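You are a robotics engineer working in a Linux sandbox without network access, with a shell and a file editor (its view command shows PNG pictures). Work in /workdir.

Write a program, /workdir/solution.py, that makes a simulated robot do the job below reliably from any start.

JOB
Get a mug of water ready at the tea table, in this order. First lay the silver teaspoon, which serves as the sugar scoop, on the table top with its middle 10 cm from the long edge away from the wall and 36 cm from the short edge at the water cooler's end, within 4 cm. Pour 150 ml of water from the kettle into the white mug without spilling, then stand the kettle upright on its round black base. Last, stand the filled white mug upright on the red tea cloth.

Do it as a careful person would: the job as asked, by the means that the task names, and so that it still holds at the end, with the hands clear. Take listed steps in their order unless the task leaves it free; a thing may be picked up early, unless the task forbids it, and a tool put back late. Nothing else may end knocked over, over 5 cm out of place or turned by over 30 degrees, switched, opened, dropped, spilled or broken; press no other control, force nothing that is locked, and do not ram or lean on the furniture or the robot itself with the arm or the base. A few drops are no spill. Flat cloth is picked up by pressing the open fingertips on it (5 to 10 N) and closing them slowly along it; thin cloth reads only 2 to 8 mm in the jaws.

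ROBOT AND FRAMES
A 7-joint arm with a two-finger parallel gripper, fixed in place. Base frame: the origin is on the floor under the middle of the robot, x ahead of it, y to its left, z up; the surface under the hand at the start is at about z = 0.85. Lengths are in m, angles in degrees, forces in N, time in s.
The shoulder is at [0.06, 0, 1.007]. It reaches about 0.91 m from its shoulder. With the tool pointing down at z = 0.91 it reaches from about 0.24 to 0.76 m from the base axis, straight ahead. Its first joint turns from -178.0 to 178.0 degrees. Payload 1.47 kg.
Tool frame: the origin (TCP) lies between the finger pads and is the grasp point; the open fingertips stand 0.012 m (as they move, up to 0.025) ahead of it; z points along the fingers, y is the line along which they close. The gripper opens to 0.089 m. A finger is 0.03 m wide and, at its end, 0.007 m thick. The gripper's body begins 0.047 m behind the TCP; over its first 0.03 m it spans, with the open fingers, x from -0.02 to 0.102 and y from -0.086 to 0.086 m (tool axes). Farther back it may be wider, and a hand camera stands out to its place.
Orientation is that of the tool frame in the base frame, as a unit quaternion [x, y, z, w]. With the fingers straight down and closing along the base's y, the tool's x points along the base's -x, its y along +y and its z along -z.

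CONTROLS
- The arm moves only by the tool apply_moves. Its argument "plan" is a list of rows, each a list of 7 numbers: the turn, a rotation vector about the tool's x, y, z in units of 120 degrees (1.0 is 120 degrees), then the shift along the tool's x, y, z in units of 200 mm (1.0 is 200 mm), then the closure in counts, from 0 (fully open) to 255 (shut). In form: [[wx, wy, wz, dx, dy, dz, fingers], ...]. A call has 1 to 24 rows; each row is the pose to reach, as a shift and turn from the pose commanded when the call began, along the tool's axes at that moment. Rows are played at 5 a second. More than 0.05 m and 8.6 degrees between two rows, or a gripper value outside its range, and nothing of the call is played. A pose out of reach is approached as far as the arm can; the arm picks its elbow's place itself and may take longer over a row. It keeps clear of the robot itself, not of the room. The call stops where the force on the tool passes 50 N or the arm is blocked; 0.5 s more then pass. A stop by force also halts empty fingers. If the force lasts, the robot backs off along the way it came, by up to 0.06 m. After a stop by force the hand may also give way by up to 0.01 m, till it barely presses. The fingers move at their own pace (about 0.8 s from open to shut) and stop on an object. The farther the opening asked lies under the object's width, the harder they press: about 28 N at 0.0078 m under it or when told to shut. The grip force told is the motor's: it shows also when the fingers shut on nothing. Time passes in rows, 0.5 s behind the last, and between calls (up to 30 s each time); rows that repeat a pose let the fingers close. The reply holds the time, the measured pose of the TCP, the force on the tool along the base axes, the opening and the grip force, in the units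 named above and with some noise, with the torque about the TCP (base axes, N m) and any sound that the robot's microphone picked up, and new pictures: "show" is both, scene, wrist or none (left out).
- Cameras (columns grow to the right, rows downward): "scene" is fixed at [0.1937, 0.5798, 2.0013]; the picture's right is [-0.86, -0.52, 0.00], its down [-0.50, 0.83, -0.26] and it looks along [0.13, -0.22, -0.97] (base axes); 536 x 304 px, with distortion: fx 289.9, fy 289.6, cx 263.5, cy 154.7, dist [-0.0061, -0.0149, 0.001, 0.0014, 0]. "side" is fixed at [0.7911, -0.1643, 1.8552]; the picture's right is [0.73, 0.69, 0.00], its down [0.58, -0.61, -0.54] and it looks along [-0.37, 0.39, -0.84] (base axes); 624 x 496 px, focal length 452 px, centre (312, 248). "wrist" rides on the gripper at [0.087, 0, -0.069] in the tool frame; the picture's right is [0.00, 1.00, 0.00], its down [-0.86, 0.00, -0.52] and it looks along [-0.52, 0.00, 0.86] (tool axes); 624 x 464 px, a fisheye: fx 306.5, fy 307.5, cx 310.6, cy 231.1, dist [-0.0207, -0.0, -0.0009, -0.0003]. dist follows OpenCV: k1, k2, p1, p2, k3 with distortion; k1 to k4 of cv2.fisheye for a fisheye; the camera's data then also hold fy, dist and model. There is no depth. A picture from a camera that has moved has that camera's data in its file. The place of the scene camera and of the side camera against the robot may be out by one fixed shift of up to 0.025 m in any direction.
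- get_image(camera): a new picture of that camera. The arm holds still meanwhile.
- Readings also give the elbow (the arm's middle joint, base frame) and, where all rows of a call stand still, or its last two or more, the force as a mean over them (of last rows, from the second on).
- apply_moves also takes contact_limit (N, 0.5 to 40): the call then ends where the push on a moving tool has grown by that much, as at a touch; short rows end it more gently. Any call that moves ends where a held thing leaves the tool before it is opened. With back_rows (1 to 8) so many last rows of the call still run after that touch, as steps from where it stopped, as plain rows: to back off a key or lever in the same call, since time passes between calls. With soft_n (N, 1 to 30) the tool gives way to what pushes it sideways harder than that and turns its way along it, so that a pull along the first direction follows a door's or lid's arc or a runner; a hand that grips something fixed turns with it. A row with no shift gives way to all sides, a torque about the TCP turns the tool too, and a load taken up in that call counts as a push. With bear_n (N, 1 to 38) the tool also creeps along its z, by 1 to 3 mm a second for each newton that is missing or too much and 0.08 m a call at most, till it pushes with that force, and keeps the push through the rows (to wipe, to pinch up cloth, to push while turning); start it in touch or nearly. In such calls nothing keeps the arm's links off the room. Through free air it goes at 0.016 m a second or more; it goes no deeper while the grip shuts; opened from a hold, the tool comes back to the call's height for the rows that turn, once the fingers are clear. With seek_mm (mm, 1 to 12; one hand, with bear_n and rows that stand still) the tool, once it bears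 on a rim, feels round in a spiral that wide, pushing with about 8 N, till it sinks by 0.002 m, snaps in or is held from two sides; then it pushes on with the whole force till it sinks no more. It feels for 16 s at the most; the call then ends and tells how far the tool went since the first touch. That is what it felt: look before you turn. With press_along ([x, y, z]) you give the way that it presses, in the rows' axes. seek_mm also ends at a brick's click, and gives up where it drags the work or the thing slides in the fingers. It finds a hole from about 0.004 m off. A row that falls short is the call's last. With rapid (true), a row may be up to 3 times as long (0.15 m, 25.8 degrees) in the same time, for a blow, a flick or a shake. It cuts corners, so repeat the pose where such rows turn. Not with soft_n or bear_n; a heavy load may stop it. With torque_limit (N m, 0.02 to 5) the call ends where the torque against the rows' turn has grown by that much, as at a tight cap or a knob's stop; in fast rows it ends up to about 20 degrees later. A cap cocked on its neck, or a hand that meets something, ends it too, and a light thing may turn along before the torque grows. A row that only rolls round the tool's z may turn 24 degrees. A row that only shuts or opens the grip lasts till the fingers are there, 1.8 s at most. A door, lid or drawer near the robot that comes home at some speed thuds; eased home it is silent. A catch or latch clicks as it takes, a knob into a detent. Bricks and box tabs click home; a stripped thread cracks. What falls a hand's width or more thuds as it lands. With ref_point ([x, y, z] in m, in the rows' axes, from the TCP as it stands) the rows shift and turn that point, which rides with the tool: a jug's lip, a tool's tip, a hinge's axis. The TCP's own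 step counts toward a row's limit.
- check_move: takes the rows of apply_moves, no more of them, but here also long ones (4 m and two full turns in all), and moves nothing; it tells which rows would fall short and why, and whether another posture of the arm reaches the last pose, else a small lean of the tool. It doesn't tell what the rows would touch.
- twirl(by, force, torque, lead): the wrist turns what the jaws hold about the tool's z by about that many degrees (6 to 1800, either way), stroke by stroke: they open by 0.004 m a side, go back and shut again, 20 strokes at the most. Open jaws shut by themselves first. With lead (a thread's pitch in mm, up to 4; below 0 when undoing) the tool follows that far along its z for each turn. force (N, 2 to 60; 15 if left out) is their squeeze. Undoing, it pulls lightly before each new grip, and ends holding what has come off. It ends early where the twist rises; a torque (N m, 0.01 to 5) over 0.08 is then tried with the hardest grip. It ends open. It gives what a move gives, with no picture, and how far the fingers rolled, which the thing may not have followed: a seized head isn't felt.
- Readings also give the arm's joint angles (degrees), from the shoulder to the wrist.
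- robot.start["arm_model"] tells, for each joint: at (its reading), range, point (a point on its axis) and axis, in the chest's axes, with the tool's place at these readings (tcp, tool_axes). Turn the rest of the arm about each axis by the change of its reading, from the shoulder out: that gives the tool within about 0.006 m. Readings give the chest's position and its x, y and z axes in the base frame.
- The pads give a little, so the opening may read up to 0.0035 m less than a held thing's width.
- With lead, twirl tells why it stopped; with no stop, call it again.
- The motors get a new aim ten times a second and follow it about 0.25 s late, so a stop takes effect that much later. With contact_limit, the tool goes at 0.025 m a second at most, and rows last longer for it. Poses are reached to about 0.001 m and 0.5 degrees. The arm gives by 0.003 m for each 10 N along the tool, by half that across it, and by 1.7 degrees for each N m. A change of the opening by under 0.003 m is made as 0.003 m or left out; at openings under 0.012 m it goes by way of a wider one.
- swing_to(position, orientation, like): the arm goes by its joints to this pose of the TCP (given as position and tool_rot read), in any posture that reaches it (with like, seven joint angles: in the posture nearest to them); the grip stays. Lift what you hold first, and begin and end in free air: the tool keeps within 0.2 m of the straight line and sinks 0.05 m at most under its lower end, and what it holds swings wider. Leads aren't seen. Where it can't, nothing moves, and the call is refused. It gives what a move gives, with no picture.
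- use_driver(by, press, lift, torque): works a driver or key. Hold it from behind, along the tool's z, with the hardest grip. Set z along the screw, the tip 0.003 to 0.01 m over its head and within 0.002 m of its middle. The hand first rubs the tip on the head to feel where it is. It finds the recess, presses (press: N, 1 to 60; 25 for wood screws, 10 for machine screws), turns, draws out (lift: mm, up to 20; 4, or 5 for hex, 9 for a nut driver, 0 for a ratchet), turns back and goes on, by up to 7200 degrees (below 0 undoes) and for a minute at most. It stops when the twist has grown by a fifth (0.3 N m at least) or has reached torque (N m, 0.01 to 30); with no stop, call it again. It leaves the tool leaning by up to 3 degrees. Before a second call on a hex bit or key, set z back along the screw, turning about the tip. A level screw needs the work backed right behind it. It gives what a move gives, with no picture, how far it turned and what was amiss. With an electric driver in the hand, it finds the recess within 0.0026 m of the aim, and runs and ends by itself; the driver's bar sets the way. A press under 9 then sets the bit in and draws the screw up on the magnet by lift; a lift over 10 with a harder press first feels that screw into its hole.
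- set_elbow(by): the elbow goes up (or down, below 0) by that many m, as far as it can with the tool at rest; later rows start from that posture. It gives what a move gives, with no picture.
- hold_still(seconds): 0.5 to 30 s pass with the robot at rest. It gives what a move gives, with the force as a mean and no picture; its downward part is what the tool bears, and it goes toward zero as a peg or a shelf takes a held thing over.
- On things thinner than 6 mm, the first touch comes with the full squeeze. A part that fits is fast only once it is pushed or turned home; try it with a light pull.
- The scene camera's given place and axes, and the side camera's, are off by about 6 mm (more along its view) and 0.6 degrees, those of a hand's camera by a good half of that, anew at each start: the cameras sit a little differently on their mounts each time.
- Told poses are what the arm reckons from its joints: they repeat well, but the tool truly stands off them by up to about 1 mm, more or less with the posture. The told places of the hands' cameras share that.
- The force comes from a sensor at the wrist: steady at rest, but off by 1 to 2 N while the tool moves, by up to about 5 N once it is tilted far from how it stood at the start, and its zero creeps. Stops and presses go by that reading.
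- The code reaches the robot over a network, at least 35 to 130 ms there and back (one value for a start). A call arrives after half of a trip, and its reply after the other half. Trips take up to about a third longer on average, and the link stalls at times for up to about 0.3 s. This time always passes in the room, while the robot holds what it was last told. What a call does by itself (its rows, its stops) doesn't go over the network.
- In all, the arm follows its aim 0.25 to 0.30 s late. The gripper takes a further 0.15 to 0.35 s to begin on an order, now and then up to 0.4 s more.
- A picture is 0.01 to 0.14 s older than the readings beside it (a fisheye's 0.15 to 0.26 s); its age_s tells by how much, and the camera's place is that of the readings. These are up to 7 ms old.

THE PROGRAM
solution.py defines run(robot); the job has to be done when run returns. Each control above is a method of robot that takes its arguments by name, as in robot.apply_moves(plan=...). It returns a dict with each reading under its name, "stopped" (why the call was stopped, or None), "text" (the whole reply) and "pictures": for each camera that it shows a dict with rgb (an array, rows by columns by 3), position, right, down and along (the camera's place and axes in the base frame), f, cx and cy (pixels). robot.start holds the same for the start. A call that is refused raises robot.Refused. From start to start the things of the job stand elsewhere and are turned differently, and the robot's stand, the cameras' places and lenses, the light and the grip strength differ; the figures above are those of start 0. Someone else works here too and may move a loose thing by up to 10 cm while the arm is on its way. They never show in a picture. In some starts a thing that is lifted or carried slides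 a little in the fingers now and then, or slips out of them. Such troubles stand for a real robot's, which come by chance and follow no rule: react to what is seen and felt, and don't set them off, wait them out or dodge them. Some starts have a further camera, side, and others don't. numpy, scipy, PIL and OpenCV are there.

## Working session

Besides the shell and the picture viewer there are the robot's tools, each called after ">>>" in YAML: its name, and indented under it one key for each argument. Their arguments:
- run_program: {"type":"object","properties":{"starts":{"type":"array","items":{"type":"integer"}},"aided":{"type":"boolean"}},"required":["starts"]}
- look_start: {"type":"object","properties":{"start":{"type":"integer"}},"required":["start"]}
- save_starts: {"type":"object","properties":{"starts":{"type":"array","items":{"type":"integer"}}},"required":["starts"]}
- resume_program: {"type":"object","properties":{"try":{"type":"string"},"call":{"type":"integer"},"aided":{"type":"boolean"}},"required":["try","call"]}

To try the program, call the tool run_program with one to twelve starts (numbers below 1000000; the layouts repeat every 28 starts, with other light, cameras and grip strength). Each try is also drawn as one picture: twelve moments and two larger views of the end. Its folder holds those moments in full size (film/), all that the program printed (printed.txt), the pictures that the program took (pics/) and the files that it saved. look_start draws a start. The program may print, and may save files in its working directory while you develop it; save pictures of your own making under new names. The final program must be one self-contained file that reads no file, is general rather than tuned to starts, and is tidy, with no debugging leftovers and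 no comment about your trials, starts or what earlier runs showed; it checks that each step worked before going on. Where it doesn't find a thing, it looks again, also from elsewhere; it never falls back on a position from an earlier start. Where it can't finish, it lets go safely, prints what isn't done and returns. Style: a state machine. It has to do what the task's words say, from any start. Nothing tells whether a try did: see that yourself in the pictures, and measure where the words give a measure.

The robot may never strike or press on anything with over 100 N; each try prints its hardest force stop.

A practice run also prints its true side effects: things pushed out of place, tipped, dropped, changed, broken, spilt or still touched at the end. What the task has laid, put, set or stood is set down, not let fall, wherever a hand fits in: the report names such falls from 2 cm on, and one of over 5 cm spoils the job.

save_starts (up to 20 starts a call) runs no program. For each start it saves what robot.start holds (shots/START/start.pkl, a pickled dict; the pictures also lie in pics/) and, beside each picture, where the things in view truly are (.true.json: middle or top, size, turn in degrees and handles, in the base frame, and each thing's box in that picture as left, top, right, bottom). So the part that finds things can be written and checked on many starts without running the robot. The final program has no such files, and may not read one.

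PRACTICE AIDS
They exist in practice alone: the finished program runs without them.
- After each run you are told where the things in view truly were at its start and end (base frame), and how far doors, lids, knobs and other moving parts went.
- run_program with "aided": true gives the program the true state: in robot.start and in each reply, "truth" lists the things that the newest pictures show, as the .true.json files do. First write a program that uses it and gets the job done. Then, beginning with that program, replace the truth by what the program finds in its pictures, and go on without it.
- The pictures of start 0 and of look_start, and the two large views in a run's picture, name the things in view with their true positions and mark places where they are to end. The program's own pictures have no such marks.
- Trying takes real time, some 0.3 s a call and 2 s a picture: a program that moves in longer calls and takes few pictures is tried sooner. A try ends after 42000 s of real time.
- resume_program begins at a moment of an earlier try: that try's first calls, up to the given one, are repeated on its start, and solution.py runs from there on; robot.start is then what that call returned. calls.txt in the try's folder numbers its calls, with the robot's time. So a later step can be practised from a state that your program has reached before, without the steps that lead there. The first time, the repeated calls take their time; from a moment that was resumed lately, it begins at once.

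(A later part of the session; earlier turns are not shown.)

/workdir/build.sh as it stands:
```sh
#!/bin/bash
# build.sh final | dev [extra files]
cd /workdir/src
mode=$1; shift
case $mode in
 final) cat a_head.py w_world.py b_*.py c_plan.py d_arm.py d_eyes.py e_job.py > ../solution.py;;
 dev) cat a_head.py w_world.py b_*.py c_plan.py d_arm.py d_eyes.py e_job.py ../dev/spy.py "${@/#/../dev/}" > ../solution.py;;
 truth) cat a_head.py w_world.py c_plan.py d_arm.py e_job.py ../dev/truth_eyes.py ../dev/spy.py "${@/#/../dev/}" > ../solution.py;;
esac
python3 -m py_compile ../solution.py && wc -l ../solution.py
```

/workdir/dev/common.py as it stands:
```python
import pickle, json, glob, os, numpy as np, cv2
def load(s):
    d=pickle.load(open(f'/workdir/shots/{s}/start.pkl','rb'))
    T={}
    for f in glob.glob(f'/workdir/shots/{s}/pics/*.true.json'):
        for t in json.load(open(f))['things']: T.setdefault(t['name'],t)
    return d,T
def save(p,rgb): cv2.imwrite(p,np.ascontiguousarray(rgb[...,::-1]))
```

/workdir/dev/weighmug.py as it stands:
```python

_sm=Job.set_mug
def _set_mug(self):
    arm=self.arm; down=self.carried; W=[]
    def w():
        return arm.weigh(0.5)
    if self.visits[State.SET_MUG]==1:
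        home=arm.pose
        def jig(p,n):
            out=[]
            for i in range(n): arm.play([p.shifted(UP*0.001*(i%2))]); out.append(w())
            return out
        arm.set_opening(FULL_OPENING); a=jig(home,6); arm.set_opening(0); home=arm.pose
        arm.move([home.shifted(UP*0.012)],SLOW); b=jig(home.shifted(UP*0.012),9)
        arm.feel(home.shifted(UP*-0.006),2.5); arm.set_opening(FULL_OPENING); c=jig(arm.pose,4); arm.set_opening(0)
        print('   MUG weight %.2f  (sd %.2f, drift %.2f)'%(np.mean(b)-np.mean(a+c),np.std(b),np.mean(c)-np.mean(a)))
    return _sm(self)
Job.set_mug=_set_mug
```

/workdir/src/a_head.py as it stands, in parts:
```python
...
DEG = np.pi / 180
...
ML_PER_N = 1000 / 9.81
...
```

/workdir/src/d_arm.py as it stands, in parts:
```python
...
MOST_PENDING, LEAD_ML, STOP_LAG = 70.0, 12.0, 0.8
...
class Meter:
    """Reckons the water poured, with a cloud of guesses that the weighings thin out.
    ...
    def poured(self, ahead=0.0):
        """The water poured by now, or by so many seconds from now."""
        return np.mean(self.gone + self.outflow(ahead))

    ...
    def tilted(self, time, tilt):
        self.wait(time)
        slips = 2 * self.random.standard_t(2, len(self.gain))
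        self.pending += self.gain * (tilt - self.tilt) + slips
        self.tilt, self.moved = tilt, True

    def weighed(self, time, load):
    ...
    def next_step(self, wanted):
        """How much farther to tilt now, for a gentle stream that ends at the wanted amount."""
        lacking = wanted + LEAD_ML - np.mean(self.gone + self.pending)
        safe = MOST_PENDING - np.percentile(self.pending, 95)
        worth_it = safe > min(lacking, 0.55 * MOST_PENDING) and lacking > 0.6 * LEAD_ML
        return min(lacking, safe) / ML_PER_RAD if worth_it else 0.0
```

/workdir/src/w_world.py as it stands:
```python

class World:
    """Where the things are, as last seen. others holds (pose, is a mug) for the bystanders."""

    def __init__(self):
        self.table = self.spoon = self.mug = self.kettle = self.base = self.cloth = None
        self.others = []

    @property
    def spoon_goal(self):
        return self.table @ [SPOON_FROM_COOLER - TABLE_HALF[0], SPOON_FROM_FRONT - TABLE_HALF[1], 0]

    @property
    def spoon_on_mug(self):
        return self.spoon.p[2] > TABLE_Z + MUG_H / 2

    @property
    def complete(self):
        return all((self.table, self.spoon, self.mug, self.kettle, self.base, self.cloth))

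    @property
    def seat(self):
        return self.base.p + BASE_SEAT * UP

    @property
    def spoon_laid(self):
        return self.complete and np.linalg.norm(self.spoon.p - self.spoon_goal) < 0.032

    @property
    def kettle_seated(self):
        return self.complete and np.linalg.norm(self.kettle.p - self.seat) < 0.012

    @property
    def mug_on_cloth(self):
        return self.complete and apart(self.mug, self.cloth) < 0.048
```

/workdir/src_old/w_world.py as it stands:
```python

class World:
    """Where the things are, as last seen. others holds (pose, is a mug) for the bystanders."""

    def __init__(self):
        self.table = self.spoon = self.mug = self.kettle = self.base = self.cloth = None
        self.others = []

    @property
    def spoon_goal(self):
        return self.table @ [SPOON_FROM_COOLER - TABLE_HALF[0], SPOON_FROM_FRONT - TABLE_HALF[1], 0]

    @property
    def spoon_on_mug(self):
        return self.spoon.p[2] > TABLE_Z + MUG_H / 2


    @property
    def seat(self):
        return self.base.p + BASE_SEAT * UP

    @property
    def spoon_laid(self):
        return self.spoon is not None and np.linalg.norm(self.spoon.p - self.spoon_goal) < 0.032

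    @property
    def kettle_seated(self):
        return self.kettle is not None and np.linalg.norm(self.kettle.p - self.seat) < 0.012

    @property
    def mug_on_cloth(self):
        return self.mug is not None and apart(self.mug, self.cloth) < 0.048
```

```bash
cd /workdir/dev; cat > m1.py <<'EOF'
from vs import *
def trial(seed,law,verbose=False,slip=0):
    r=np.random.default_rng(seed); on=(77+1.3*r.normal())*DEG; S=26.5/DEG*(1+.05*r.normal()); st=dict(t=0,tilt=71.5*DEG,P=0,b=0,rw=0,q=0); sd=r.uniform(.05,.2)
    def adv(dt):
        W=[]
        for i in range(int(round(dt/.05))):
            E=max(S*(st['tilt']-on)-st['P'],0); q=law(E); st['q']=max(q,st['q']); st['P']+=q*.05; st['t']+=.05; st['rw']+=.012*r.normal()*.05**.5; W.append(st['P'])
        return np.mean(W)
    def weigh(): adv(.05); P=adv(1.0); return -P/ML_PER_N+st['b']+st['rw']+.012*r.normal()
    load=weigh(); m=Meter(st['tilt'],77*DEG,st['t'],load); cmd=st['tilt']; n=0
    while m.poured(STOP_LAG+.5)<150 and st['t']<90:
        step=m.next_step(150)
        if step:
            rows=int(np.ceil(step/(1.5*DEG))); adv(.3)
            for i in range(rows): st['tilt']+=step/rows; adv(.2)
            adv(.25); cmd+=step; st['b']=sd*r.normal(); m.tilted(st['t'],cmd); n+=1
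            if n==3: st['tilt']+=slip*DEG
        for _ in range(2 if step else 1):
            load=weigh(); m.weighed(st['t'],load)
            if verbose: print('%.1f tilt %.1f P %.0f est %.0f pend %.0f'%(st['t'],cmd/DEG,st['P'],m.poured(),m.pending.mean()))
    adv(.35); return st['P'],m.poured(STOP_LAG),st['t'],st['q'],n
if __name__=='__main__':
    trial(0,lambda E:E/2.5,True)
    for name,law,slip in(('lin',lambda E:E/2.5,0),('lin1.8',lambda E:E/1.8,0),('lin3.5',lambda E:E/3.5,0),('weir',lambda E:E**1.5/18,0),('slip+',lambda E:E/2.5,2),('slip-',lambda E:E/2.5,-2)):
        R=np.array([trial(s,law,False,slip) for s in range(14)]); print(name,R.mean(0).round(1),R.std(0).round(1),R[:,0].min().round(),R[:,0].max().round())
EOF
python3 m1.py
```

```text
3.4 tilt 76.9 P 0 est 4 pend -13
4.5 tilt 76.9 P 0 est 2 pend -24
6.5 tilt 79.3 P 27 est 16 pend 26
7.5 tilt 79.3 P 37 est 28 pend 21
8.6 tilt 79.3 P 44 est 37 pend 15
10.6 tilt 81.1 P 73 est 61 pend 38
11.7 tilt 81.1 P 83 est 75 pend 26
12.7 tilt 81.1 P 90 est 84 pend 18
14.7 tilt 82.8 P 119 est 109 pend 38
15.8 tilt 82.8 P 129 est 121 pend 25
17.6 tilt 83.4 P 146 est 138 pend 23
18.6 tilt 83.4 P 152 est 147 pend 16
lin [148.  150.7  18.3  22.3   4.5] [9.  1.7 2.4 1.7 0.7] 131.0 162.0
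lin1.8 [154.7 151.7  18.7  29.2   4.8] [7.4 3.4 2.4 2.8 0.9] 138.0 167.0
lin3.5 [146.5 151.7  19.   18.2   4.7] [9.  2.4 2.1 1.  0.7] 130.0 160.0
weir [154.1 151.5  19.4  27.3   5. ] [10.3  2.8  2.2  2.3  0.5] 136.0 173.0
slip+ [146.6 154.9  14.6  38.7   3.5] [13.9  5.3  2.3  2.7  0.7] 134.0 182.0
slip- [145.8 151.3  21.3  22.3   5.9] [15.9  2.   2.8  1.7  0.7] 123.0 178.0
```

```bash
cd /workdir; cat > dev/vary.py <<'EOF'

_run=run
def run(robot):
    global MOST_PENDING,LEAD_ML
    MOST_PENDING=(75,120)[int(abs(robot.start['pictures']['scene']['position'][0])*1e4)%2]; LEAD_ML=8; print('MOST_PENDING',MOST_PENDING)
    _run(robot)
EOF
./build.sh dev diag.py weighmug.py vary.py
```

```text
1893 ../solution.py
```

>>> run_program:
  starts: [97,110,86,99,100,96,106,93,85,84,91,108]
  aided: true

```text
start 97: the program crashed; ended at 257 s after 119 calls; force stops 0; side effects: kettle is still touched; picture: runs/018_start97/film.png
truly, at the start (base frame, m): teaspoon middle [0.429, 0.201, 0.951], turned -135.0 degrees; tea table top top [0.463, 0.322, 0.85], turned -45.0 degrees; kettle middle [0.403, 0.518, 0.948], turned 45.0 degrees; mug middle [0.416, 0.188, 0.897], turned -135.0 degrees; kettle base middle [0.255, 0.652, 0.861], turned 34.0 degrees; tea cloth middle [0.611, 0.042, 0.851], its own corners [[0.467, 0.054, 0.851], [0.621, -0.099, 0.851], [0.749, 0.028, 0.851], [0.595, 0.181, 0.851]], 100% lying open; kettle lid middle [0.383, 0.498, 1.049], turned to -0.0 degrees (shut 0.0, open 82.0)
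truly, at the end (base frame, m): teaspoon middle [0.302, 0.303, 0.857], turned -111.0 degrees; tea table top top [0.463, 0.322, 0.85], turned -45.0 degrees; kettle middle [0.283, 0.639, 1.053], turned -51.0 degrees; mug middle [0.416, 0.188, 0.897], turned -135.0 degrees; kettle base middle [0.255, 0.652, 0.861], turned 34.0 degrees; tea cloth middle [0.611, 0.042, 0.851], its own corners [[0.467, 0.054, 0.851], [0.621, -0.099, 0.851], [0.749, 0.028, 0.851], [0.595, 0.181, 0.851]], 100% lying open; kettle lid middle [0.269, 0.671, 1.152], turned to -0.0 degrees (shut 0.0, open 82.0); mug middle [0.539, 0.426, 0.897], turned -135.0 degrees; mug middle [0.637, 0.325, 0.897], turned -25.0 degrees
truly, parts that move: kettle lid turns from 0 (shut) to 82 (open) degrees: -0 at the start, -0 to -0 on the way, -0 at the end; kettle switch turns from 0 (shut) to 14 (open) degrees: -0 at the start, -0 to -0 on the way, 0 at the end
e measured one
LAY_SPOON: a move was cut short (stopped in row 7: the held thing left the tool; the commanded pose is now the measured one)
>> recover call 19 t 37.3
>> survey call 21 t 41.8
   found spoon -1,2/-0 mug -2,0/0 kettle -4,-2/-1 base -1,0/-0 cloth ? others 3 
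>> take_spoon call 28 t 52.7
>> make_room call 28 t 52.7
   sight close kettle q0.35 shift 4 err -5,-6/-0
MAKE_ROOM: the kettle is not where it was
>> recover call 31 t 63.8
>> survey call 31 t 63.8
   found spoon -1,3/-0 mug -2,-0/0 kettle -4,-2/-1 base -1,0/-0 cloth ? others 3 
>> take_spoon call 38 t 76.2
>> make_room call 38 t 76.2
   sight close kettle q0.41 shift 2 err -2,-1/-0
   sight between kettle q0.57 shift 7 err 2,1/-0
>> survey call 50 t 110.7
   swing off [-1. -0.  0.  0.  0. -0. -0.]
   found spoon -0,5/1 mug -2,-0/0 kettle -3,-2/1 base -1,1/-0 cloth ? others 3 
>> take_spoon call 59 t 126.3
   sight close spoon q0.92 shift 3 err -0,2/0
   sight between spoon q0.81 shift 0 err -1,2/1
>> lay_spoon call 66 t 144.5
   touch spoon True z -0.1
>> survey call 71 t 155.8
   found spoon 1,5/-0 mug -2,-0/0 kettle -3,-2/1 base -1,2/-0 cloth ? others 3 
>> take_kettle call 78 t 167.3
   swing off [-0.  0.  0.  0. -0.  0.  0.]
   sight lift q0.73 shift 3 err -0,-3/1
   sight lift q0.49 shift 1 err -1,-2/0
   in hand [-2. -6.  2.] err lip [-1. -3.  1.] foot [-2.  0.  1.]
   weight 13.75 slope 25
>> pour call 91 t 195.9
   in hand [-4. -9.  1.] err lip [ 0. -7.  2.] foot [-3. -2.  1.]
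   sight above mug q0.84 shift 1 err -1,-0/0
   in hand [-5.  1.  0.] err lip [-0. -4.  1.] foot [-1. -1.  0.]
   sight above mug q0.80 shift 1 err -1,-1/0
   in hand [-5.  1. -0.] err lip [-0. -2. -0.] foot [-1. -1. -1.]
   m t224.80 tilt 73.89 true 74.2 load 13.590 gone 27 pend 41
   m t226.00 tilt 73.89 true 74.2 load 13.580 gone 4 pend -9
   m t229.30 tilt 78.10 true 78.0 load 12.650 gone 53 pend 67
   m t230.40 tilt 78.10 true 77.4 load 12.440 gone 69 pend 41
   m t232.70 tilt 80.43 true 80.2 load 11.970 gone 116 pend 55
   m t233.90 tilt 80.43 true 80.2 load 11.790 gone 134 pend 32
   m t235.00 tilt 80.43 true 80.2 load 11.640 gone 146 pend 24
   poured 152 onset 72.5
   in hand [-3. -0.  0.] err lip [-2. -4. -2.] foot [ 1.  6. -0.]
>> seat_kettle call 115 t 242.8
   sight above base q1.00 shift 1 err -1,1/-0
   [text] 119 out of reach, approached as far as the arm can: row 12 (row 12: the arm would meet the robot's body; short by 0.019 m and 0.0 degrees)
calls 119 sim 257.2 cpu 28 wall 7017
watchdog

start 110: the program crashed; ended at 408 s after 217 calls; force stops 0; side effects: tea cloth was pushed out of place; picture: runs/018_start110/film.png
truly, at the start (base frame, m): teaspoon middle [0.413, 0.288, 0.951], turned -135.0 degrees; tea table top top [0.463, 0.393, 0.85], turned -45.0 degrees; kettle middle [0.29, 0.448, 0.948], turned -54.0 degrees; mug middle [0.4, 0.275, 0.897], turned -135.0 degrees; kettle base middle [0.218, 0.701, 0.861], turned -45.0 degrees; tea cloth middle [0.611, 0.113, 0.851], its own corners [[0.467, 0.124, 0.851], [0.621, -0.028, 0.851], [0.749, 0.099, 0.851], [0.595, 0.251, 0.851]], 100% lying open; kettle lid middle [0.274, 0.471, 1.049], turned to -0.0 degrees (shut 0.0, open 82.0)
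truly, at the end (base frame, m): teaspoon middle [0.304, 0.376, 0.857], turned -135.0 degrees; tea table top top [0.463, 0.393, 0.85], turned -45.0 degrees; kettle middle [0.246, 0.707, 0.964], turned 10.0 degrees; mug middle [0.402, 0.278, 0.897], turned -135.0 degrees; kettle base middle [0.218, 0.701, 0.861], turned -45.0 degrees; tea cloth middle [0.698, 0.036, 0.833], its own corners [[0.567, 0.036, 0.851], [0.666, -0.059, 0.77], [0.798, 0.058, 0.774], [0.692, 0.161, 0.851]], 76% lying open; mug middle [0.621, 0.412, 0.897], turned -25.0 degrees; mug middle [0.523, 0.513, 0.897], turned -135.0 degrees; kettle switch middle [0.287, 0.616, 0.888], turned to 0.0 degrees (shut 0.0, open 14.0); lid middle [0.792, 0.226, 1.017], turned -45.0 degrees; glass storage jar middle [0.792, 0.226, 0.932], turned -45.0 degrees
truly, parts that move: kettle lid turns from 0 (shut) to 82 (open) degrees: -0 at the start, -0 to -0 on the way, -0 at the end; kettle switch turns from 0 (shut) to 14 (open) degrees: -0 at the start, -0 to -0 on the way, 0 at the end; pattern chest size forty drawer slides from 0 (shut) to 344 (open) mm: 0 at the start, 0 to 0 on the way, 0 at the end
   in hand [ 1. -1. -2.] err lip [-0. -4.  1.] foot [-2.  4.  0.]
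   sight above mug q0.81 shift 1 err 1,1/0
   in hand [ 1.  0. -3.] err lip [ 0. -1. -1.] foot [ 1.  7. -0.]
   m t165.30 tilt 81.12 true 80.7 load 11.990 gone 36 pend 60
   m t166.40 tilt 81.12 true 80.7 load 11.640 gone 92 pend 58
   m t168.30 tilt 81.38 true 81.3 load 11.300 gone 127 pend 30
   m t169.30 tilt 81.38 true 81.3 load 11.200 gone 137 pend 19
   m t170.40 tilt 81.38 true 81.3 load 11.110 gone 145 pend 14
   poured 149 onset 79.3
   in hand [ 1.  0. -3.] err lip [ 1. -3.  2.] foot [-1.  7.  1.]
>> seat_kettle call 89 t 177.9
   sight above base q1.00 shift 1 err 1,1/0
   [text] 91 out of reach, approached as far as the arm can: row 1
   in hand [ 2. -1. -4.] err lip [-0. -5.  1.] foot [-1.  5.  1.]
   touch kettle True z 0.1
   seated [ 1.  1. 16.] tilt 0
>> survey call 99 t 202.4
   swing off [-2.  0.  2. -0.  0.  0. -1.]
   found spoon 2,3/-1 mug -0,1/0 kettle -0,2/2 base 1,1/0 cloth ? others 3 
>> take_mug call 108 t 219.6
   sight close mug q0.72 shift 1 err 0,-0/0
   sight between mug q0.45 shift 1 err 0,-1/0
   touch mug True z -5.9
   MUG weight 5.03  (sd 0.05, drift -0.41)
>> set_mug call 158 t 282.1
   touch mug True z 12.3
SET_MUG: the mug came down on something
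>> recover call 161 t 289.7
   touch mug True z 11.1
   touch mug True z 188.0
>> survey call 167 t 302.4
   found spoon 2,3/0 mug -0,0/0 kettle -0,1/2 base 1,1/0 cloth ? others 3 
>> take_mug call 173 t 310.7
   sight close mug q0.70 shift 1 err 0,-0/0
   sight between mug q0.40 shift 0 err 0,-1/0
>> set_mug call 179 t 324.9
   [moved] 180 set_mug tea cloth [ 0.091 -0.08  -0.018] yaw None None tilt None tcp dist 0.16
   touch mug True z 15.6
SET_MUG: the mug came down on something
>> recover call 182 t 333.1
   touch mug True z 15.6
   touch mug True z 188.0
>> survey call 188 t 346.6
   found spoon 1,3/-0 mug 0,1/0 kettle -0,2/1 base 1,1/0 cloth ? others 3 
>> take_mug call 194 t 355.0
   sight close mug q0.72 shift 1 err 1,-0/0
   sight between mug q0.50 shift 1 err 0,-1/0
>> set_mug call 200 t 371.1
   touch mug True z 15.3
SET_MUG: the mug came down on something
>> recover call 204 t 380.6
   [moved] 205 recover tea cloth [-0.005  0.003  0.   ] yaw None None tilt None tcp dist 0.40
   touch mug True z 14.6
   touch mug True z 188.1
>> survey call 210 t 394.4
   found spoon 1,3/-0 mug 0,1/0 kettle -0,1/2 base 1,1/0 cloth ? others 3 
>> take_mug call 216 t 402.6
calls 217 sim 408.3 cpu 36 wall 7016
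watchdog

start 86: the program ran to its end; ended at 147 s after 73 calls; force stops 0; side effects: none; picture: runs/018_start86/film.png
truly, at the start (base frame, m): teaspoon middle [0.434, 0.135, 0.951], turned -135.0 degrees; tea table top top [0.463, 0.322, 0.85], turned -45.0 degrees; kettle middle [0.393, 0.407, 0.948], turned -135.0 degrees; mug middle [0.421, 0.122, 0.897], turned -135.0 degrees; kettle base middle [0.116, 0.481, 0.861], turned -157.0 degrees; tea cloth middle [0.611, 0.042, 0.851], its own corners [[0.467, 0.054, 0.851], [0.621, -0.099, 0.851], [0.749, 0.028, 0.851], [0.595, 0.181, 0.851]], 100% lying open; kettle lid middle [0.413, 0.426, 1.049], turned to -0.0 degrees (shut 0.0, open 82.0); kettle switch middle [0.308, 0.458, 0.872], turned to -0.0 degrees (shut 0.0, open 14.0)
truly, at the end (base frame, m): teaspoon middle [0.294, 0.305, 0.857], turned 166.0 degrees; tea table top top [0.463, 0.322, 0.85], turned -45.0 degrees; kettle middle [0.094, 0.496, 0.964], turned 148.0 degrees; mug middle [0.421, 0.122, 0.897], turned -135.0 degrees; kettle base middle [0.116, 0.481, 0.861], turned -157.0 degrees; tea cloth middle [0.611, 0.042, 0.851], its own corners [[0.467, 0.054, 0.851], [0.621, -0.099, 0.851], [0.749, 0.028, 0.851], [0.595, 0.18, 0.851]], 100% lying open; kettle lid middle [0.117, 0.481, 1.065], turned to -0.0 degrees (shut 0.0, open 82.0); kettle switch middle [0.125, 0.591, 0.888], turned to 0.0 degrees (shut 0.0, open 14.0)
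truly, parts that move: kettle lid turns from 0 (shut) to 82 (open) degrees: -0 at the start, -0 to -0 on the way, -0 at the end; kettle switch turns from 0 (shut) to 14 (open) degrees: -0 at the start, -0 to -0 on the way, 0 at the end
-1
   sight lift q0.49 shift 1 err 3,-2/-1
   in hand [ 1. -4. -2.] err lip [-1.  3.  2.] foot [-2.  2.  2.]
   weight 12.62 slope 25
>> pour call 41 t 86.5
   in hand [ 3. -6. -4.] err lip [-2. -0.  0.] foot [ 0. -3.  1.]
   sight above mug q0.91 shift 0 err -1,-1/5
   in hand [ 2. -0. -2.] err lip [-1. -1.  1.] foot [-0. -4.  1.]
   sight above mug q0.88 shift 0 err -1,-1/5
   in hand [ 1. -0. -2.] err lip [-1. -1.  1.] foot [-1. -5.  1.]
   m t112.10 tilt 78.28 true 77.5 load 12.420 gone 10 pend 13
   m t113.20 tilt 78.28 true 77.5 load 12.330 gone 22 pend 16
   m t116.30 tilt 82.18 true 81.3 load 11.790 gone 71 pend 71
   m t117.50 tilt 82.18 true 81.9 load 11.620 gone 84 pend 40
   m t119.40 tilt 83.49 true 82.5 load 11.360 gone 115 pend 41
   m t120.60 tilt 83.49 true 82.5 load 11.250 gone 124 pend 22
   m t122.50 tilt 83.97 true 83.0 load 11.170 gone 139 pend 17
   m t123.70 tilt 83.97 true 83.0 load 11.100 gone 146 pend 11
   poured 149 onset 76.8
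   in hand [ 2. -0. -2.] err lip [-2. -2.  0.] foot [-1. -3.  1.]
>> seat_kettle call 66 t 131.4
   in hand [ 1. -1. -3.] err lip [-2.  2. -1.] foot [ 1. -5.  0.]
   touch kettle True z 2.8
   seated [ 1.  0. 16.] tilt 0
>> survey call 73 t 147.0
SURVEY: there is no free way
>> recover call 73 t 147.0
>> survey call 73 t 147.0
SURVEY: there is no free way
>> recover call 73 t 147.0
>> survey call 73 t 147.0
SURVEY: there is no free way
>> recover call 73 t 147.0
>> survey call 73 t 147.0
SURVEY: there is no free way
>> recover call 73 t 147.0
>> survey call 73 t 147.0
SURVEY: there is no free way
>> recover call 73 t 147.0
>> survey call 73 t 147.0
SURVEY: there is no free way
>> recover call 73 t 147.0
>> survey call 73 t 147.0
SURVEY: there is no free way
>> recover call 73 t 147.0
>> survey call 73 t 147.0
SURVEY: there is no free way
>> recover call 73 t 147.0
>> survey call 73 t 147.0
SURVEY: there is no free way
>> recover call 73 t 147.0
>> survey call 73 t 147.0
SURVEY: there is no free way
>> recover call 73 t 147.0
>> survey call 73 t 147.0
SURVEY: there is no free way
>> recover call 73 t 147.0
>> survey call 73 t 147.0
SURVEY: there is no free way
>> recover call 73 t 147.0
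>> survey call 73 t 147.0
SURVEY: there is no free way
>> recover call 73 t 147.0
>> survey call 73 t 147.0
SURVEY: there is no free way
>> recover call 73 t 147.0
>> survey call 73 t 147.0
SURVEY: there is no free way
>> give_up call 73 t 147.0
Not done: the mug is not on the tea cloth.
calls 73 sim 147.0 cpu 17 wall 6141

start 99: the simulator could not run this start; take another

start 100: the program crashed; ended at 207 s after 113 calls; force stops 0; side effects: mug is still touched; picture: runs/018_start100/film.png
truly, at the start (base frame, m): teaspoon middle [0.531, 0.241, 0.951], turned -135.0 degrees; tea table top top [0.569, 0.357, 0.85], turned -45.0 degrees; kettle middle [0.421, 0.676, 0.948], turned -42.0 degrees; mug middle [0.518, 0.228, 0.897], turned -135.0 degrees; kettle base middle [0.252, 0.558, 0.861], turned 123.0 degrees; tea cloth middle [0.717, 0.078, 0.851], its own corners [[0.573, 0.089, 0.851], [0.727, -0.063, 0.851], [0.855, 0.064, 0.851], [0.701, 0.216, 0.851]], 100% lying open
truly, at the end (base frame, m): teaspoon middle [0.409, 0.339, 0.857], turned -135.0 degrees; tea table top top [0.569, 0.357, 0.85], turned -45.0 degrees; kettle middle [0.281, 0.556, 0.964], turned -11.0 degrees; mug middle [0.518, 0.228, 0.91], turned -135.0 degrees; kettle base middle [0.252, 0.558, 0.861], turned 123.0 degrees; tea cloth middle [0.717, 0.078, 0.851], its own corners [[0.573, 0.089, 0.851], [0.727, -0.063, 0.851], [0.855, 0.064, 0.851], [0.701, 0.216, 0.851]], 100% lying open; mug middle [0.738, 0.365, 0.897], turned -25.0 degrees; mug middle [0.641, 0.465, 0.897], turned -135.0 degrees; kettle switch middle [0.287, 0.456, 0.888], turned to 0.0 degrees (shut 0.0, open 14.0); glass storage jar middle [0.898, 0.191, 0.932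], turned -45.0 degrees; lid middle [0.898, 0.191, 1.017], turned -45.0 degrees; kettle lid middle [0.254, 0.561, 1.065], turned to -0.0 degrees (shut 0.0, open 82.0)
truly, parts that move: kettle lid turns from 0 (shut) to 82 (open) degrees: -0 at the start, -0 to -0 on the way, -0 at the end; kettle switch turns from 0 (shut) to 14 (open) degrees: -0 at the start, -0 to -0 on the way, 0 at the end
MOST_PENDING 75
>> survey call 0 t 0.0
   found spoon 1,2/-0 mug -1,0/0 kettle -3,1/2 base 1,2/-0 cloth ? others 3 
>> take_spoon call 9 t 13.7
   sight close spoon q0.81 shift 1 err 1,1/1
   sight between spoon q0.77 shift 3 err -0,-1/-0
>> lay_spoon call 16 t 30.0
   touch spoon True z -1.2
>> survey call 21 t 41.1
   found spoon 1,1/-0 mug -1,-0/0 kettle -2,1/1 base 2,1/-0 cloth ? others 3 
>> take_kettle call 28 t 52.0
   sight lift q0.68 shift 5 err -1,-3/2
   sight lift q0.78 shift 1 err -0,-2/2
   in hand [  0. -12.   1.] err lip [ 1. -5.  3.] foot [-2.  2.  2.]
   weight 13.14 slope 7
>> pour call 39 t 74.2
   in hand [  1. -16.  -0.] err lip [ 1. -2.  1.] foot [0. 6. 1.]
   sight above mug q0.94 shift 0 err -0,-0/0
   in hand [ 0. -3. -1.] err lip [ 0. -4.  1.] foot [-1.  2.  0.]
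   in hand [ 1.  1. -2.] err lip [-0. -1.  1.] foot [-1.  8.  0.]
   m t99.80 tilt 74.95 true 75.3 load 14.070 gone 15 pend 18
   m t100.80 tilt 74.95 true 75.3 load 13.970 gone 27 pend 20
   m t102.90 tilt 76.05 true 75.8 load 13.890 gone 48 pend 27
   m t103.90 tilt 76.05 true 75.8 load 13.840 gone 52 pend 16
   m t106.00 tilt 78.41 true 78.6 load 13.550 gone 82 pend 48
   m t107.00 tilt 78.41 true 78.6 load 13.290 gone 108 pend 36
   m t108.90 tilt 78.67 true 78.6 load 13.300 gone 127 pend 20
   m t110.00 tilt 78.67 true 78.6 load 13.250 gone 132 pend 11
   m t111.80 tilt 79.42 true 79.1 load 13.020 gone 145 pend 18
   m t112.90 tilt 79.42 true 79.1 load 12.940 gone 153 pend 12
   poured 157 onset 74.8
   in hand [ 1. -7. -2.] err lip [ 1. -3.  2.] foot [-1.  7.  1.]
>> seat_kettle call 67 t 121.3
   sight above base q1.00 shift 1 err 2,2/-0
   in hand [  0. -10.  -2.] err lip [ 0. -4.  2.] foot [-1.  3.  1.]
   touch kettle True z 1.8
   seated [ 2.  3. 16.] tilt 0
>> survey call 76 t 143.1
   swing off [ 0. -0. -0.  0. -0. -0.  0.]
   found spoon 0,2/0 mug -1,-0/0 kettle -1,-1/1 base 2,1/-0 cloth ? others 3 
>> take_mug call 85 t 160.7
   sight close mug q0.86 shift 3 err -2,-2/0
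   sight between mug q0.41 shift 2 err -0,-3/0
calls 113 sim 207.1 cpu 18 wall 7002
watchdog

start 96: the program crashed; ended at 155 s after 81 calls; force stops 0; side effects: kettle tipped; spilled 282 ml or g; kettle was dropped, not set down; something was spilt; picture: runs/018_start96/film.png
truly, at the start (base frame, m): teaspoon middle [0.474, 0.226, 0.951], turned -135.0 degrees; tea table top top [0.498, 0.357, 0.85], turned -45.0 degrees; kettle middle [0.434, 0.498, 0.948], turned -135.0 degrees; mug middle [0.461, 0.214, 0.897], turned -135.0 degrees; kettle base middle [0.353, 0.719, 0.861], turned -143.0 degrees; tea cloth middle [0.646, 0.078, 0.851], its own corners [[0.502, 0.089, 0.851], [0.656, -0.063, 0.851], [0.784, 0.064, 0.851], [0.63, 0.216, 0.851]], 100% lying open
truly, at the end (base frame, m): teaspoon middle [0.337, 0.34, 0.857], turned -149.0 degrees; tea table top top [0.498, 0.357, 0.85], turned -45.0 degrees; kettle middle [0.562, 0.219, 0.934], turned 144.0 degrees; mug middle [0.454, 0.223, 0.897], turned -147.0 degrees; kettle base middle [0.353, 0.719, 0.861], turned -143.0 degrees; tea cloth middle [0.647, 0.078, 0.851], its own corners [[0.505, 0.092, 0.851], [0.656, -0.063, 0.851], [0.784, 0.064, 0.851], [0.63, 0.216, 0.851]], 100% lying open; kettle switch middle [0.46, 0.186, 0.869], turned to 0.1 degrees (shut 0.0, open 14.0); kettle lid middle [0.636, 0.289, 0.911], turned to -0.0 degrees (shut 0.0, open 82.0)
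truly, parts that move: kettle lid turns from 0 (shut) to 82 (open) degrees: -0 at the start, -0 to -0 on the way, -0 at the end; kettle switch turns from 0 (shut) to 14 (open) degrees: -0 at the start, -0 to 0.1 on the way, 0.1 at the end
hers 3 
>> take_spoon call 9 t 13.7
   sight close spoon q0.96 shift 1 err 1,2/1
   sight between spoon q0.83 shift 4 err -1,-2/-0
>> lay_spoon call 16 t 30.1
   touch spoon True z -0.2
>> survey call 21 t 41.5
   found spoon 0,2/-1 mug -1,-0/0 kettle 2,1/-1 base -1,1/0 cloth ? others 3 
>> take_kettle call 28 t 52.4
   swing off [ 2. -0. -1.  0. -1. -0.  0.]
   sight lift q0.72 shift 4 err 2,-2/-2
   sight lift q0.76 shift 1 err 2,-2/-0
   in hand [ -0. -11.   0.] err lip [0. 3. 3.] foot [-3. -3.  2.]
   weight 13.28 slope 7
>> pour call 41 t 79.3
   in hand [ -1. -14.   0.] err lip [-0.  2. -0.] foot [-0. -6. -0.]
   sight above mug q0.83 shift 0 err -1,-1/0
   in hand [1. 0. 5.] err lip [0. 1. 2.] foot [ -1. -11.   2.]
   sight above mug q0.79 shift 1 err -1,-1/0
   in hand [2. 0. 5.] err lip [-0. -0.  1.] foot [ -3. -10.   0.]
   m t101.50 tilt 76.08 true 75.8 load 13.120 gone 12 pend 20
   m t102.50 tilt 76.08 true 75.8 load 12.920 gone 48 pend 40
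   m t103.60 tilt 76.08 true 75.8 load 12.780 gone 63 pend 26
   m t105.70 tilt 78.54 true 78.6 load 12.020 gone 102 pend 55
   m t106.70 tilt 78.54 true 78.6 load 11.820 gone 122 pend 38
   m t107.80 tilt 78.54 true 78.6 load 11.660 gone 137 pend 27
   m t108.80 tilt 78.54 true 78.6 load 11.540 gone 147 pend 21
   poured 152 onset 74.3
   in hand [ 7. -6.  3.] err lip [1. 0. 0.] foot [ 1. 12.  1.]
>> seat_kettle call 63 t 115.6
   sight above base q0.85 shift 1 err -1,2/0
SEAT_KETTLE: there is no way to put the kettle down
>> recover call 64 t 115.6
   touch kettle True z 79.8
   [moved] 68 recover:go kettle [-0.006 -0.089 -0.019] yaw -151.0 -127.0 tilt 39 tcp dist 0.09
   [moved] 68 recover:go kettle switch [-0.051 -0.158  0.01 ] yaw None None tilt None tcp dist 0.16
>> survey call 68 t 129.5
   [moved] 69 survey:survey kettle [ 0.07  -0.009  0.22 ] yaw -127.0 -147.0 tilt 46 tcp dist 0.09
   [moved] 69 survey:survey kettle switch [0.073 0.027 0.227] yaw None None tilt None tcp dist 0.15
   [moved] 70 survey:survey kettle [ 0.198  0.182 -0.22 ] yaw -147.0 144.0 tilt 96 tcp dist 0.37
   [moved] 70 survey:survey mug [-0.007  0.009  0.   ] yaw -135.0 -147.0 tilt 0 tcp dist 0.40
   [moved] 70 survey:survey kettle switch [ 0.209  0.112 -0.246] yaw None None tilt None tcp dist 0.41
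   [text] 70 heard: thud, click, click, click
   found spoon 1,2/-1 mug -1,-0/2 kettle -128,312/79 base -0,2/0 cloth ? others 3 MISSING {'kettle'}
   swing off [-2.  0.  2. -0.  1.  0. -0.]
calls 81 sim 155.4 cpu 16 wall 7026
watchdog

start 106: the program ran to its end; ended at 228 s after 138 calls; force stops 0; side effects: none; picture: runs/018_start106/film.png
truly, at the start (base frame, m): teaspoon middle [0.565, 0.266, 0.951], turned -135.0 degrees; tea table top top [0.534, 0.392, 0.85], turned -45.0 degrees; kettle middle [0.524, 0.538, 0.948], turned -135.0 degrees; mug middle [0.552, 0.253, 0.897], turned -135.0 degrees; kettle base middle [0.345, 0.7, 0.861], turned 169.0 degrees; tea cloth middle [0.682, 0.113, 0.851], its own corners [[0.537, 0.124, 0.851], [0.692, -0.028, 0.851], [0.82, 0.099, 0.851], [0.665, 0.251, 0.851]], 100% lying open
truly, at the end (base frame, m): teaspoon middle [0.375, 0.374, 0.857], turned -165.0 degrees; tea table top top [0.534, 0.392, 0.85], turned -45.0 degrees; kettle middle [0.319, 0.693, 0.964], turned -164.0 degrees; mug middle [0.672, 0.103, 0.898], turned -135.0 degrees; kettle base middle [0.345, 0.7, 0.861], turned 169.0 degrees; tea cloth middle [0.682, 0.113, 0.851], its own corners [[0.537, 0.124, 0.851], [0.692, -0.028, 0.851], [0.82, 0.099, 0.851], [0.665, 0.251, 0.851]], 100% lying open; kettle lid middle [0.346, 0.7, 1.065], turned to -0.0 degrees (shut 0.0, open 82.0)
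truly, parts that move: kettle lid turns from 0 (shut) to 82 (open) degrees: -0 at the start, -0 to -0 on the way, -0 at the end; kettle switch turns from 0 (shut) to 14 (open) degrees: -0 at the start, -0 to -0 on the way, 0 at the end
MOST_PENDING 120
>> survey call 0 t 0.0
   found spoon 0,0/0 mug -1,-2/5 kettle 1,1/-0 base -0,-1/-0 cloth ? others 3 
>> take_spoon call 9 t 12.7
   sight close spoon q0.85 shift 0 err 0,0/0
   sight between spoon q0.75 shift 3 err -2,-3/-0
>> lay_spoon call 16 t 28.8
   touch spoon True z -0.3
>> survey call 21 t 40.4
   found spoon -0,-0/-0 mug -2,-1/0 kettle 1,1/0 base 0,-1/-0 cloth ? others 3 
>> take_kettle call 28 t 52.3
   swing off [-1. -0.  0.  0.  0. -0. -0.]
   [text] 33 out of reach, approached as far as the arm can: row 1
   sight lift q0.71 shift 5 err 3,-3/-3
   sight lift q0.88 shift 1 err 3,-2/-1
   in hand [-0. -8. -0.] err lip [-0.  4.  2.] foot [-3. -4.  1.]
   weight 13.26 slope 7
>> pour call 42 t 80.3
   in hand [-0. -9. -0.] err lip [-1.  5.  2.] foot [-2. -2.  1.]
   sight above mug q0.89 shift 1 err -1,-0/0
   in hand [-0.  0.  1.] err lip [-2.  4. -1.] foot [-0. -6. -0.]
   sight above mug q0.82 shift 2 err -2,0/0
   in hand [-2.  0.  2.] err lip [-1.  3. -2.] foot [ -1. -11.  -1.]
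   m t99.10 tilt 76.56 true 76.4 load 12.810 gone 27 pend 47
   m t100.20 tilt 76.56 true 76.4 load 12.620 gone 49 pend 35
   m t103.10 tilt 78.68 true 79.1 load 11.970 gone 95 pend 48
   m t104.20 tilt 78.68 true 78.6 load 11.830 gone 109 pend 29
   m t106.20 tilt 79.63 true 79.7 load 11.760 gone 133 pend 28
   m t107.30 tilt 79.63 true 79.7 load 11.640 gone 145 pend 20
   poured 150 onset 74.4
   in hand [ 0. -2.  6.] err lip [-0.  5.  2.] foot [-3. -2.  1.]
>> seat_kettle call 63 t 115.0
   sight above base q1.00 shift 1 err 0,-1/-0
   in hand [ 1. -3.  6.] err lip [0. 2. 1.] foot [-1. -3.  1.]
   touch kettle True z 1.0
   seated [ 1.  1. 16.] tilt 0
>> survey call 70 t 130.6
   found spoon -1,-0/-0 mug -2,-2/0 kettle 1,-1/-1 base 0,-1/-0 cloth ? others 3 
>> take_mug call 77 t 143.6
   sight close mug q0.75 shift 1 err -2,-3/0
   sight between mug q0.38 shift 0 err -2,-2/0
   touch mug True z -6.2
   MUG weight 4.55  (sd 0.12, drift 0.01)
>> set_mug call 127 t 206.8
   touch mug True z 3.5
>> survey call 132 t 219.1
   found spoon -1,-1/-0 mug -0,-2/-5 kettle 1,-2/-2 base 0,-1/-0 cloth ? others 3 
Done, with about 150 ml of water in the mug.
calls 138 sim 227.5 cpu 17 wall 6672

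start 93: the program crashed; ended at 208 s after 125 calls; force stops 0; side effects: mug is still touched; picture: runs/018_start93/film.png
truly, at the start (base frame, m): teaspoon middle [0.471, 0.172, 0.951], turned -135.0 degrees; tea table top top [0.498, 0.357, 0.85], turned -45.0 degrees; kettle middle [0.43, 0.444, 0.948], turned -135.0 degrees; mug middle [0.458, 0.159, 0.897], turned -135.0 degrees; kettle base middle [0.191, 0.567, 0.861], turned -153.0 degrees; tea cloth middle [0.646, 0.078, 0.851], its own corners [[0.502, 0.089, 0.851], [0.656, -0.063, 0.851], [0.784, 0.064, 0.851], [0.63, 0.216, 0.851]], 100% lying open; kettle lid middle [0.45, 0.463, 1.049], turned to -0.0 degrees (shut 0.0, open 82.0)
truly, at the end (base frame, m): teaspoon middle [0.331, 0.336, 0.857], turned 179.0 degrees; tea table top top [0.498, 0.357, 0.85], turned -45.0 degrees; kettle middle [0.171, 0.55, 0.964], turned -136.0 degrees; mug middle [0.459, 0.159, 0.91], turned -135.0 degrees; kettle base middle [0.191, 0.567, 0.861], turned -153.0 degrees; tea cloth middle [0.646, 0.078, 0.851], its own corners [[0.502, 0.089, 0.851], [0.656, -0.063, 0.851], [0.784, 0.064, 0.851], [0.63, 0.216, 0.851]], 100% lying open; mug middle [0.678, 0.297, 0.897], turned -25.0 degrees; mug middle [0.581, 0.397, 0.897], turned -135.0 degrees; glass storage jar middle [0.827, 0.191, 0.932], turned -45.0 degrees; lid middle [0.827, 0.191, 1.017], turned -45.0 degrees
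truly, parts that move: kettle lid turns from 0 (shut) to 82 (open) degrees: -0 at the start, -0 to -0 on the way, -0 at the end; kettle switch turns from 0 (shut) to 14 (open) degrees: -0 at the start, -0 to -0 on the way, 0 at the end; water cooler cold paddle turns from 0 (shut) to 22 (open) degrees: -0 at the start, -0 to -0 on the way, -0 at the end
MOST_PENDING 75
>> survey call 0 t 0.0
   found spoon 2,2/-0 mug 0,0/0 kettle 2,2/-0 base 3,2/0 cloth ? others 3 
>> take_spoon call 9 t 12.6
   sight close spoon q0.92 shift 1 err 2,1/-0
   sight between spoon q0.69 shift 3 err -0,-1/-1
>> lay_spoon call 16 t 30.7
   touch spoon True z -1.4
>> survey call 21 t 43.0
   found spoon 2,0/-1 mug 0,0/-5 kettle 2,2/-0 base 3,2/0 cloth ? others 3 
>> take_kettle call 28 t 55.4
   swing off [-0.  0.  0. -0. -0.  0.  0.]
   sight lift q0.76 shift 5 err 3,-3/-2
   sight lift q0.74 shift 1 err 3,-2/-1
   in hand [-0. -8. -1.] err lip [-0.  5.  3.] foot [-4. -4.  2.]
   weight 13.15 slope 7
>> pour call 41 t 83.4
   in hand [-0. -9. -1.] err lip [-0.  7.  3.] foot [-2. -1.  2.]
   sight above mug q0.80 shift 2 err -0,2/-5
   in hand [-1. -0.  0.] err lip [-1.  4.  2.] foot [-1. -5.  2.]
   sight above mug q0.66 shift 2 err -1,1/-5
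   in hand [-1.  0.  1.] err lip [-1.  1.  0.] foot [-0. -8.  1.]
   m t102.80 tilt 74.52 true 74.7 load 12.860 gone 3 pend -16
   m t103.90 tilt 74.52 true 74.7 load 12.850 gone 1 pend -28
   m t106.00 tilt 77.35 true 76.9 load 12.580 gone 21 pend 34
   m t107.10 tilt 77.35 true 76.9 load 12.460 gone 33 pend 23
   m t108.20 tilt 77.35 true 76.9 load 12.330 gone 49 pend 19
   m t110.30 tilt 79.38 true 78.6 load 12.100 gone 77 pend 44
   m t111.30 tilt 79.38 true 78.6 load 11.960 gone 91 pend 30
   m t112.40 tilt 79.38 true 79.1 load 11.880 gone 100 pend 19
   m t114.30 tilt 80.67 true 80.2 load 11.640 gone 122 pend 31
   m t115.40 tilt 80.67 true 80.2 load 11.520 gone 134 pend 21
   m t116.50 tilt 80.67 true 80.2 load 11.480 gone 139 pend 13
   m t118.40 tilt 81.16 true 80.8 load 11.340 gone 151 pend 14
   m t119.50 tilt 81.16 true 80.8 load 11.230 gone 159 pend 11
   poured 162 onset 74.8
   in hand [-2.  0.  1.] err lip [-1.  3.  3.] foot [-4. -6.  2.]
>> seat_kettle call 72 t 126.4
   sight above base q0.96 shift 0 err 3,2/0
   in hand [-0. -1.  1.] err lip [-1.  6.  2.] foot [-2. -0.  2.]
   touch kettle True z 2.1
   seated [-0.  2. 16.] tilt 0
>> survey call 80 t 146.2
   found spoon 5,1/-0 mug 0,0/-5 kettle 3,1/-1 base 3,2/0 cloth ? others 3 
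>> take_mug call 87 t 159.6
   sight close mug q0.73 shift 1 err 0,-1/-5
   sight between mug q0.64 shift 0 err 0,-1/-5
calls 125 sim 207.7 cpu 18 wall 7005
watchdog

start 85: the program crashed; ended at 203 s after 100 calls; force stops 0; side effects: kettle is still touched; picture: runs/018_start85/film.png
truly, at the start (base frame, m): teaspoon middle [0.562, 0.192, 0.951], turned -135.0 degrees; tea table top top [0.534, 0.322, 0.85], turned -45.0 degrees; kettle middle [0.521, 0.464, 0.948], turned -135.0 degrees; mug middle [0.549, 0.18, 0.897], turned -135.0 degrees; kettle base middle [0.29, 0.594, 0.861], turned -61.0 degrees; tea cloth middle [0.682, 0.042, 0.851], its own corners [[0.537, 0.054, 0.851], [0.692, -0.099, 0.851], [0.82, 0.028, 0.851], [0.665, 0.181, 0.851]], 100% lying open
truly, at the end (base frame, m): teaspoon middle [0.374, 0.304, 0.857], turned -164.0 degrees; tea table top top [0.534, 0.322, 0.85], turned -45.0 degrees; kettle middle [0.271, 0.575, 0.965], turned -135.0 degrees; mug middle [0.549, 0.18, 0.897], turned -135.0 degrees; kettle base middle [0.29, 0.594, 0.861], turned -61.0 degrees; tea cloth middle [0.682, 0.042, 0.851], its own corners [[0.537, 0.054, 0.851], [0.692, -0.099, 0.851], [0.82, 0.028, 0.851], [0.665, 0.181, 0.851]], 100% lying open; kettle lid middle [0.289, 0.595, 1.066], turned to -0.0 degrees (shut 0.0, open 82.0); kettle switch middle [0.187, 0.626, 0.887], turned to 0.0 degrees (shut 0.0, open 14.0)
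truly, parts that move: kettle lid turns from 0 (shut) to 82 (open) degrees: -0 at the start, -0 to -0 on the way, -0 at the end; kettle switch turns from 0 (shut) to 14 (open) degrees: -0 at the start, -0 to -0 on the way, 0 at the end
MOST_PENDING 75
>> survey call 0 t 0.0
   found spoon -1,3/1 mug -2,-0/-5 kettle -0,2/-0 base -0,1/0 cloth ? others 3 
>> take_spoon call 9 t 15.8
   sight close spoon q0.87 shift 1 err -1,1/1
   sight between spoon q0.78 shift 3 err -3,-2/-0
>> lay_spoon call 16 t 32.7
   touch spoon True z -0.5
>> survey call 21 t 44.4
   found spoon 1,3/-0 mug -2,-0/0 kettle -0,2/-0 base -0,1/0 cloth ? others 3 
>> take_kettle call 28 t 56.1
   [text] 31 out of reach, approached as far as the arm can: row 1
   sight lift q0.81 shift 6 err 2,-4/-2
   sight lift q0.80 shift 3 err 1,-1/-0
   in hand [ -0. -12.   1.] err lip [-0.  0.  1.] foot [-2. -7.  0.]
   weight 13.57 slope 7
>> pour call 40 t 80.3
POUR: the kettle is not in the fingers
>> recover call 42 t 88.5
   in hand [ -0. -23.   9.] err lip [-2. -3. -3.] foot [  1. -12.  -1.]
   touch kettle True z 1.5
>> survey call 49 t 108.3
   found spoon -1,2/0 mug -2,-0/0 kettle 0,2/-0 base -0,1/0 cloth ? others 3 
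>> take_kettle call 56 t 121.4
   sight lift q0.68 shift 5 err 1,-3/-1
   sight lift q0.88 shift 2 err 0,-1/0
   in hand [ -0. -12.  -0.] err lip [1. 3. 2.] foot [-1. -2.  2.]
   weight 13.31 slope 7
>> pour call 67 t 143.4
   in hand [  2. -19.   6.] err lip [1. 1. 0.] foot [ 1. -4. -0.]
   sight above mug q0.92 shift 0 err -2,0/0
   in hand [ 7. -6. 11.] err lip [ 2.  1. -2.] foot [ 2. -1. -2.]
   sight above mug q0.87 shift 0 err -2,0/0
   in hand [ 7. -1. 13.] err lip [-0. -0.  1.] foot [-1. -4.  1.]
   m t167.90 tilt 74.02 true 74.2 load 13.720 gone 3 pend -16
   m t169.00 tilt 74.02 true 74.2 load 13.640 gone 17 pend 10
   m t171.20 tilt 76.16 true 76.4 load 13.460 gone 41 pend 41
   m t172.30 tilt 76.16 true 76.4 load 13.360 gone 48 pend 25
   m t173.40 tilt 76.16 true 76.4 load 13.250 gone 62 pend 19
   m t175.60 tilt 77.69 true 78.0 load 12.970 gone 87 pend 34
   m t176.70 tilt 77.69 true 78.0 load 12.850 gone 100 pend 23
   m t178.50 tilt 79.17 true 79.1 load 12.440 gone 123 pend 39
   m t179.70 tilt 79.17 true 79.1 load 12.310 gone 137 pend 24
   m t180.70 tilt 79.17 true 79.1 load 12.240 gone 144 pend 17
   poured 148 onset 74.2
   in hand [ 9. -7. 10.] err lip [ 1. -1.  1.] foot [-1. -7.  0.]
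>> seat_kettle call 94 t 187.6
   sight above base q1.00 shift 1 err 0,1/0
   in hand [ 10. -13.  10.] err lip [0. 2. 2.] foot [-2. -7.  1.]
calls 100 sim 202.5 cpu 18 wall 7004
watchdog

start 84: the program ran to its end; ended at 241 s after 146 calls; force stops 0; side effects: none; picture: runs/018_start84/film.png
truly, at the start (base frame, m): teaspoon middle [0.461, 0.24, 0.951], turned -135.0 degrees; tea table top top [0.498, 0.357, 0.85], turned -45.0 degrees; kettle middle [0.42, 0.512, 0.948], turned -135.0 degrees; mug middle [0.448, 0.227, 0.897], turned -135.0 degrees; kettle base middle [0.284, 0.694, 0.861], turned -130.0 degrees; tea cloth middle [0.646, 0.078, 0.851], its own corners [[0.502, 0.089, 0.851], [0.656, -0.063, 0.851], [0.784, 0.064, 0.851], [0.63, 0.216, 0.851]], 100% lying open
truly, at the end (base frame, m): teaspoon middle [0.339, 0.34, 0.857], turned -135.0 degrees; tea table top top [0.498, 0.357, 0.85], turned -45.0 degrees; kettle middle [0.275, 0.667, 0.964], turned -115.0 degrees; mug middle [0.639, 0.067, 0.898], turned -135.0 degrees; kettle base middle [0.284, 0.694, 0.861], turned -130.0 degrees; tea cloth middle [0.646, 0.078, 0.851], its own corners [[0.502, 0.089, 0.851], [0.656, -0.063, 0.851], [0.784, 0.064, 0.851], [0.63, 0.216, 0.851]], 100% lying open; kettle lid middle [0.287, 0.692, 1.065], turned to -0.0 degrees (shut 0.0, open 82.0)
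truly, parts that move: kettle lid turns from 0 (shut) to 82 (open) degrees: -0 at the start, -0 to -0 on the way, -0 at the end; kettle switch turns from 0 (shut) to 14 (open) degrees: -0 at the start, -0 to -0 on the way, 0 at the end
MOST_PENDING 75
>> survey call 0 t 0.0
   found spoon 0,0/0 mug -1,-1/-5 kettle 1,-0/-0 base 1,-1/0 cloth ? others 3 
>> take_spoon call 9 t 13.6
   sight close spoon q0.85 shift 0 err 0,0/1
   sight between spoon q0.77 shift 4 err -3,-3/-0
>> lay_spoon call 16 t 29.8
   touch spoon True z -0.5
>> survey call 21 t 40.7
   found spoon 1,-0/-1 mug -1,-2/0 kettle 2,-0/-1 base 1,-1/0 cloth ? others 3 
>> take_kettle call 28 t 52.0
   swing off [ 1. -0. -1.  0. -0. -0.  0.]
   sight lift q0.78 shift 4 err 3,-3/-2
   sight lift q0.85 shift 1 err 3,-2/-1
   in hand [  0. -17.   0.] err lip [-2.  0. -4.] foot [ 2. -5. -2.]
   weight 12.72 slope 7
>> pour call 41 t 79.2
   in hand [  0. -18.   3.] err lip [-0. -0. -3.] foot [ 4. -6. -1.]
   sight above mug q0.83 shift 1 err -1,-0/0
   in hand [ 0. -2.  5.] err lip [-0.  3.  1.] foot [-1. -6.  1.]
   in hand [-0.  0.  6.] err lip [-0.  0.  0.] foot [-1. -8. -0.]
   m t101.60 tilt 76.63 true 76.9 load 12.350 gone 9 pend 4
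   m t102.70 tilt 76.63 true 76.9 load 12.280 gone 17 pend 11
   m t104.70 tilt 78.27 true 78.6 load 12.190 gone 38 pend 32
   m t105.70 tilt 78.27 true 78.6 load 12.060 gone 53 pend 24
   m t107.80 tilt 79.97 true 79.7 load 11.750 gone 83 pend 40
   m t108.80 tilt 79.97 true 79.7 load 11.620 gone 96 pend 27
   m t110.70 tilt 81.38 true 81.9 load 11.160 gone 125 pend 38
   m t111.70 tilt 81.38 true 81.9 load 11.110 gone 132 pend 22
   m t112.80 tilt 81.38 true 81.9 load 11.000 gone 143 pend 17
   m t113.80 tilt 81.38 true 81.9 load 10.960 gone 148 pend 11
   poured 150 onset 76.4
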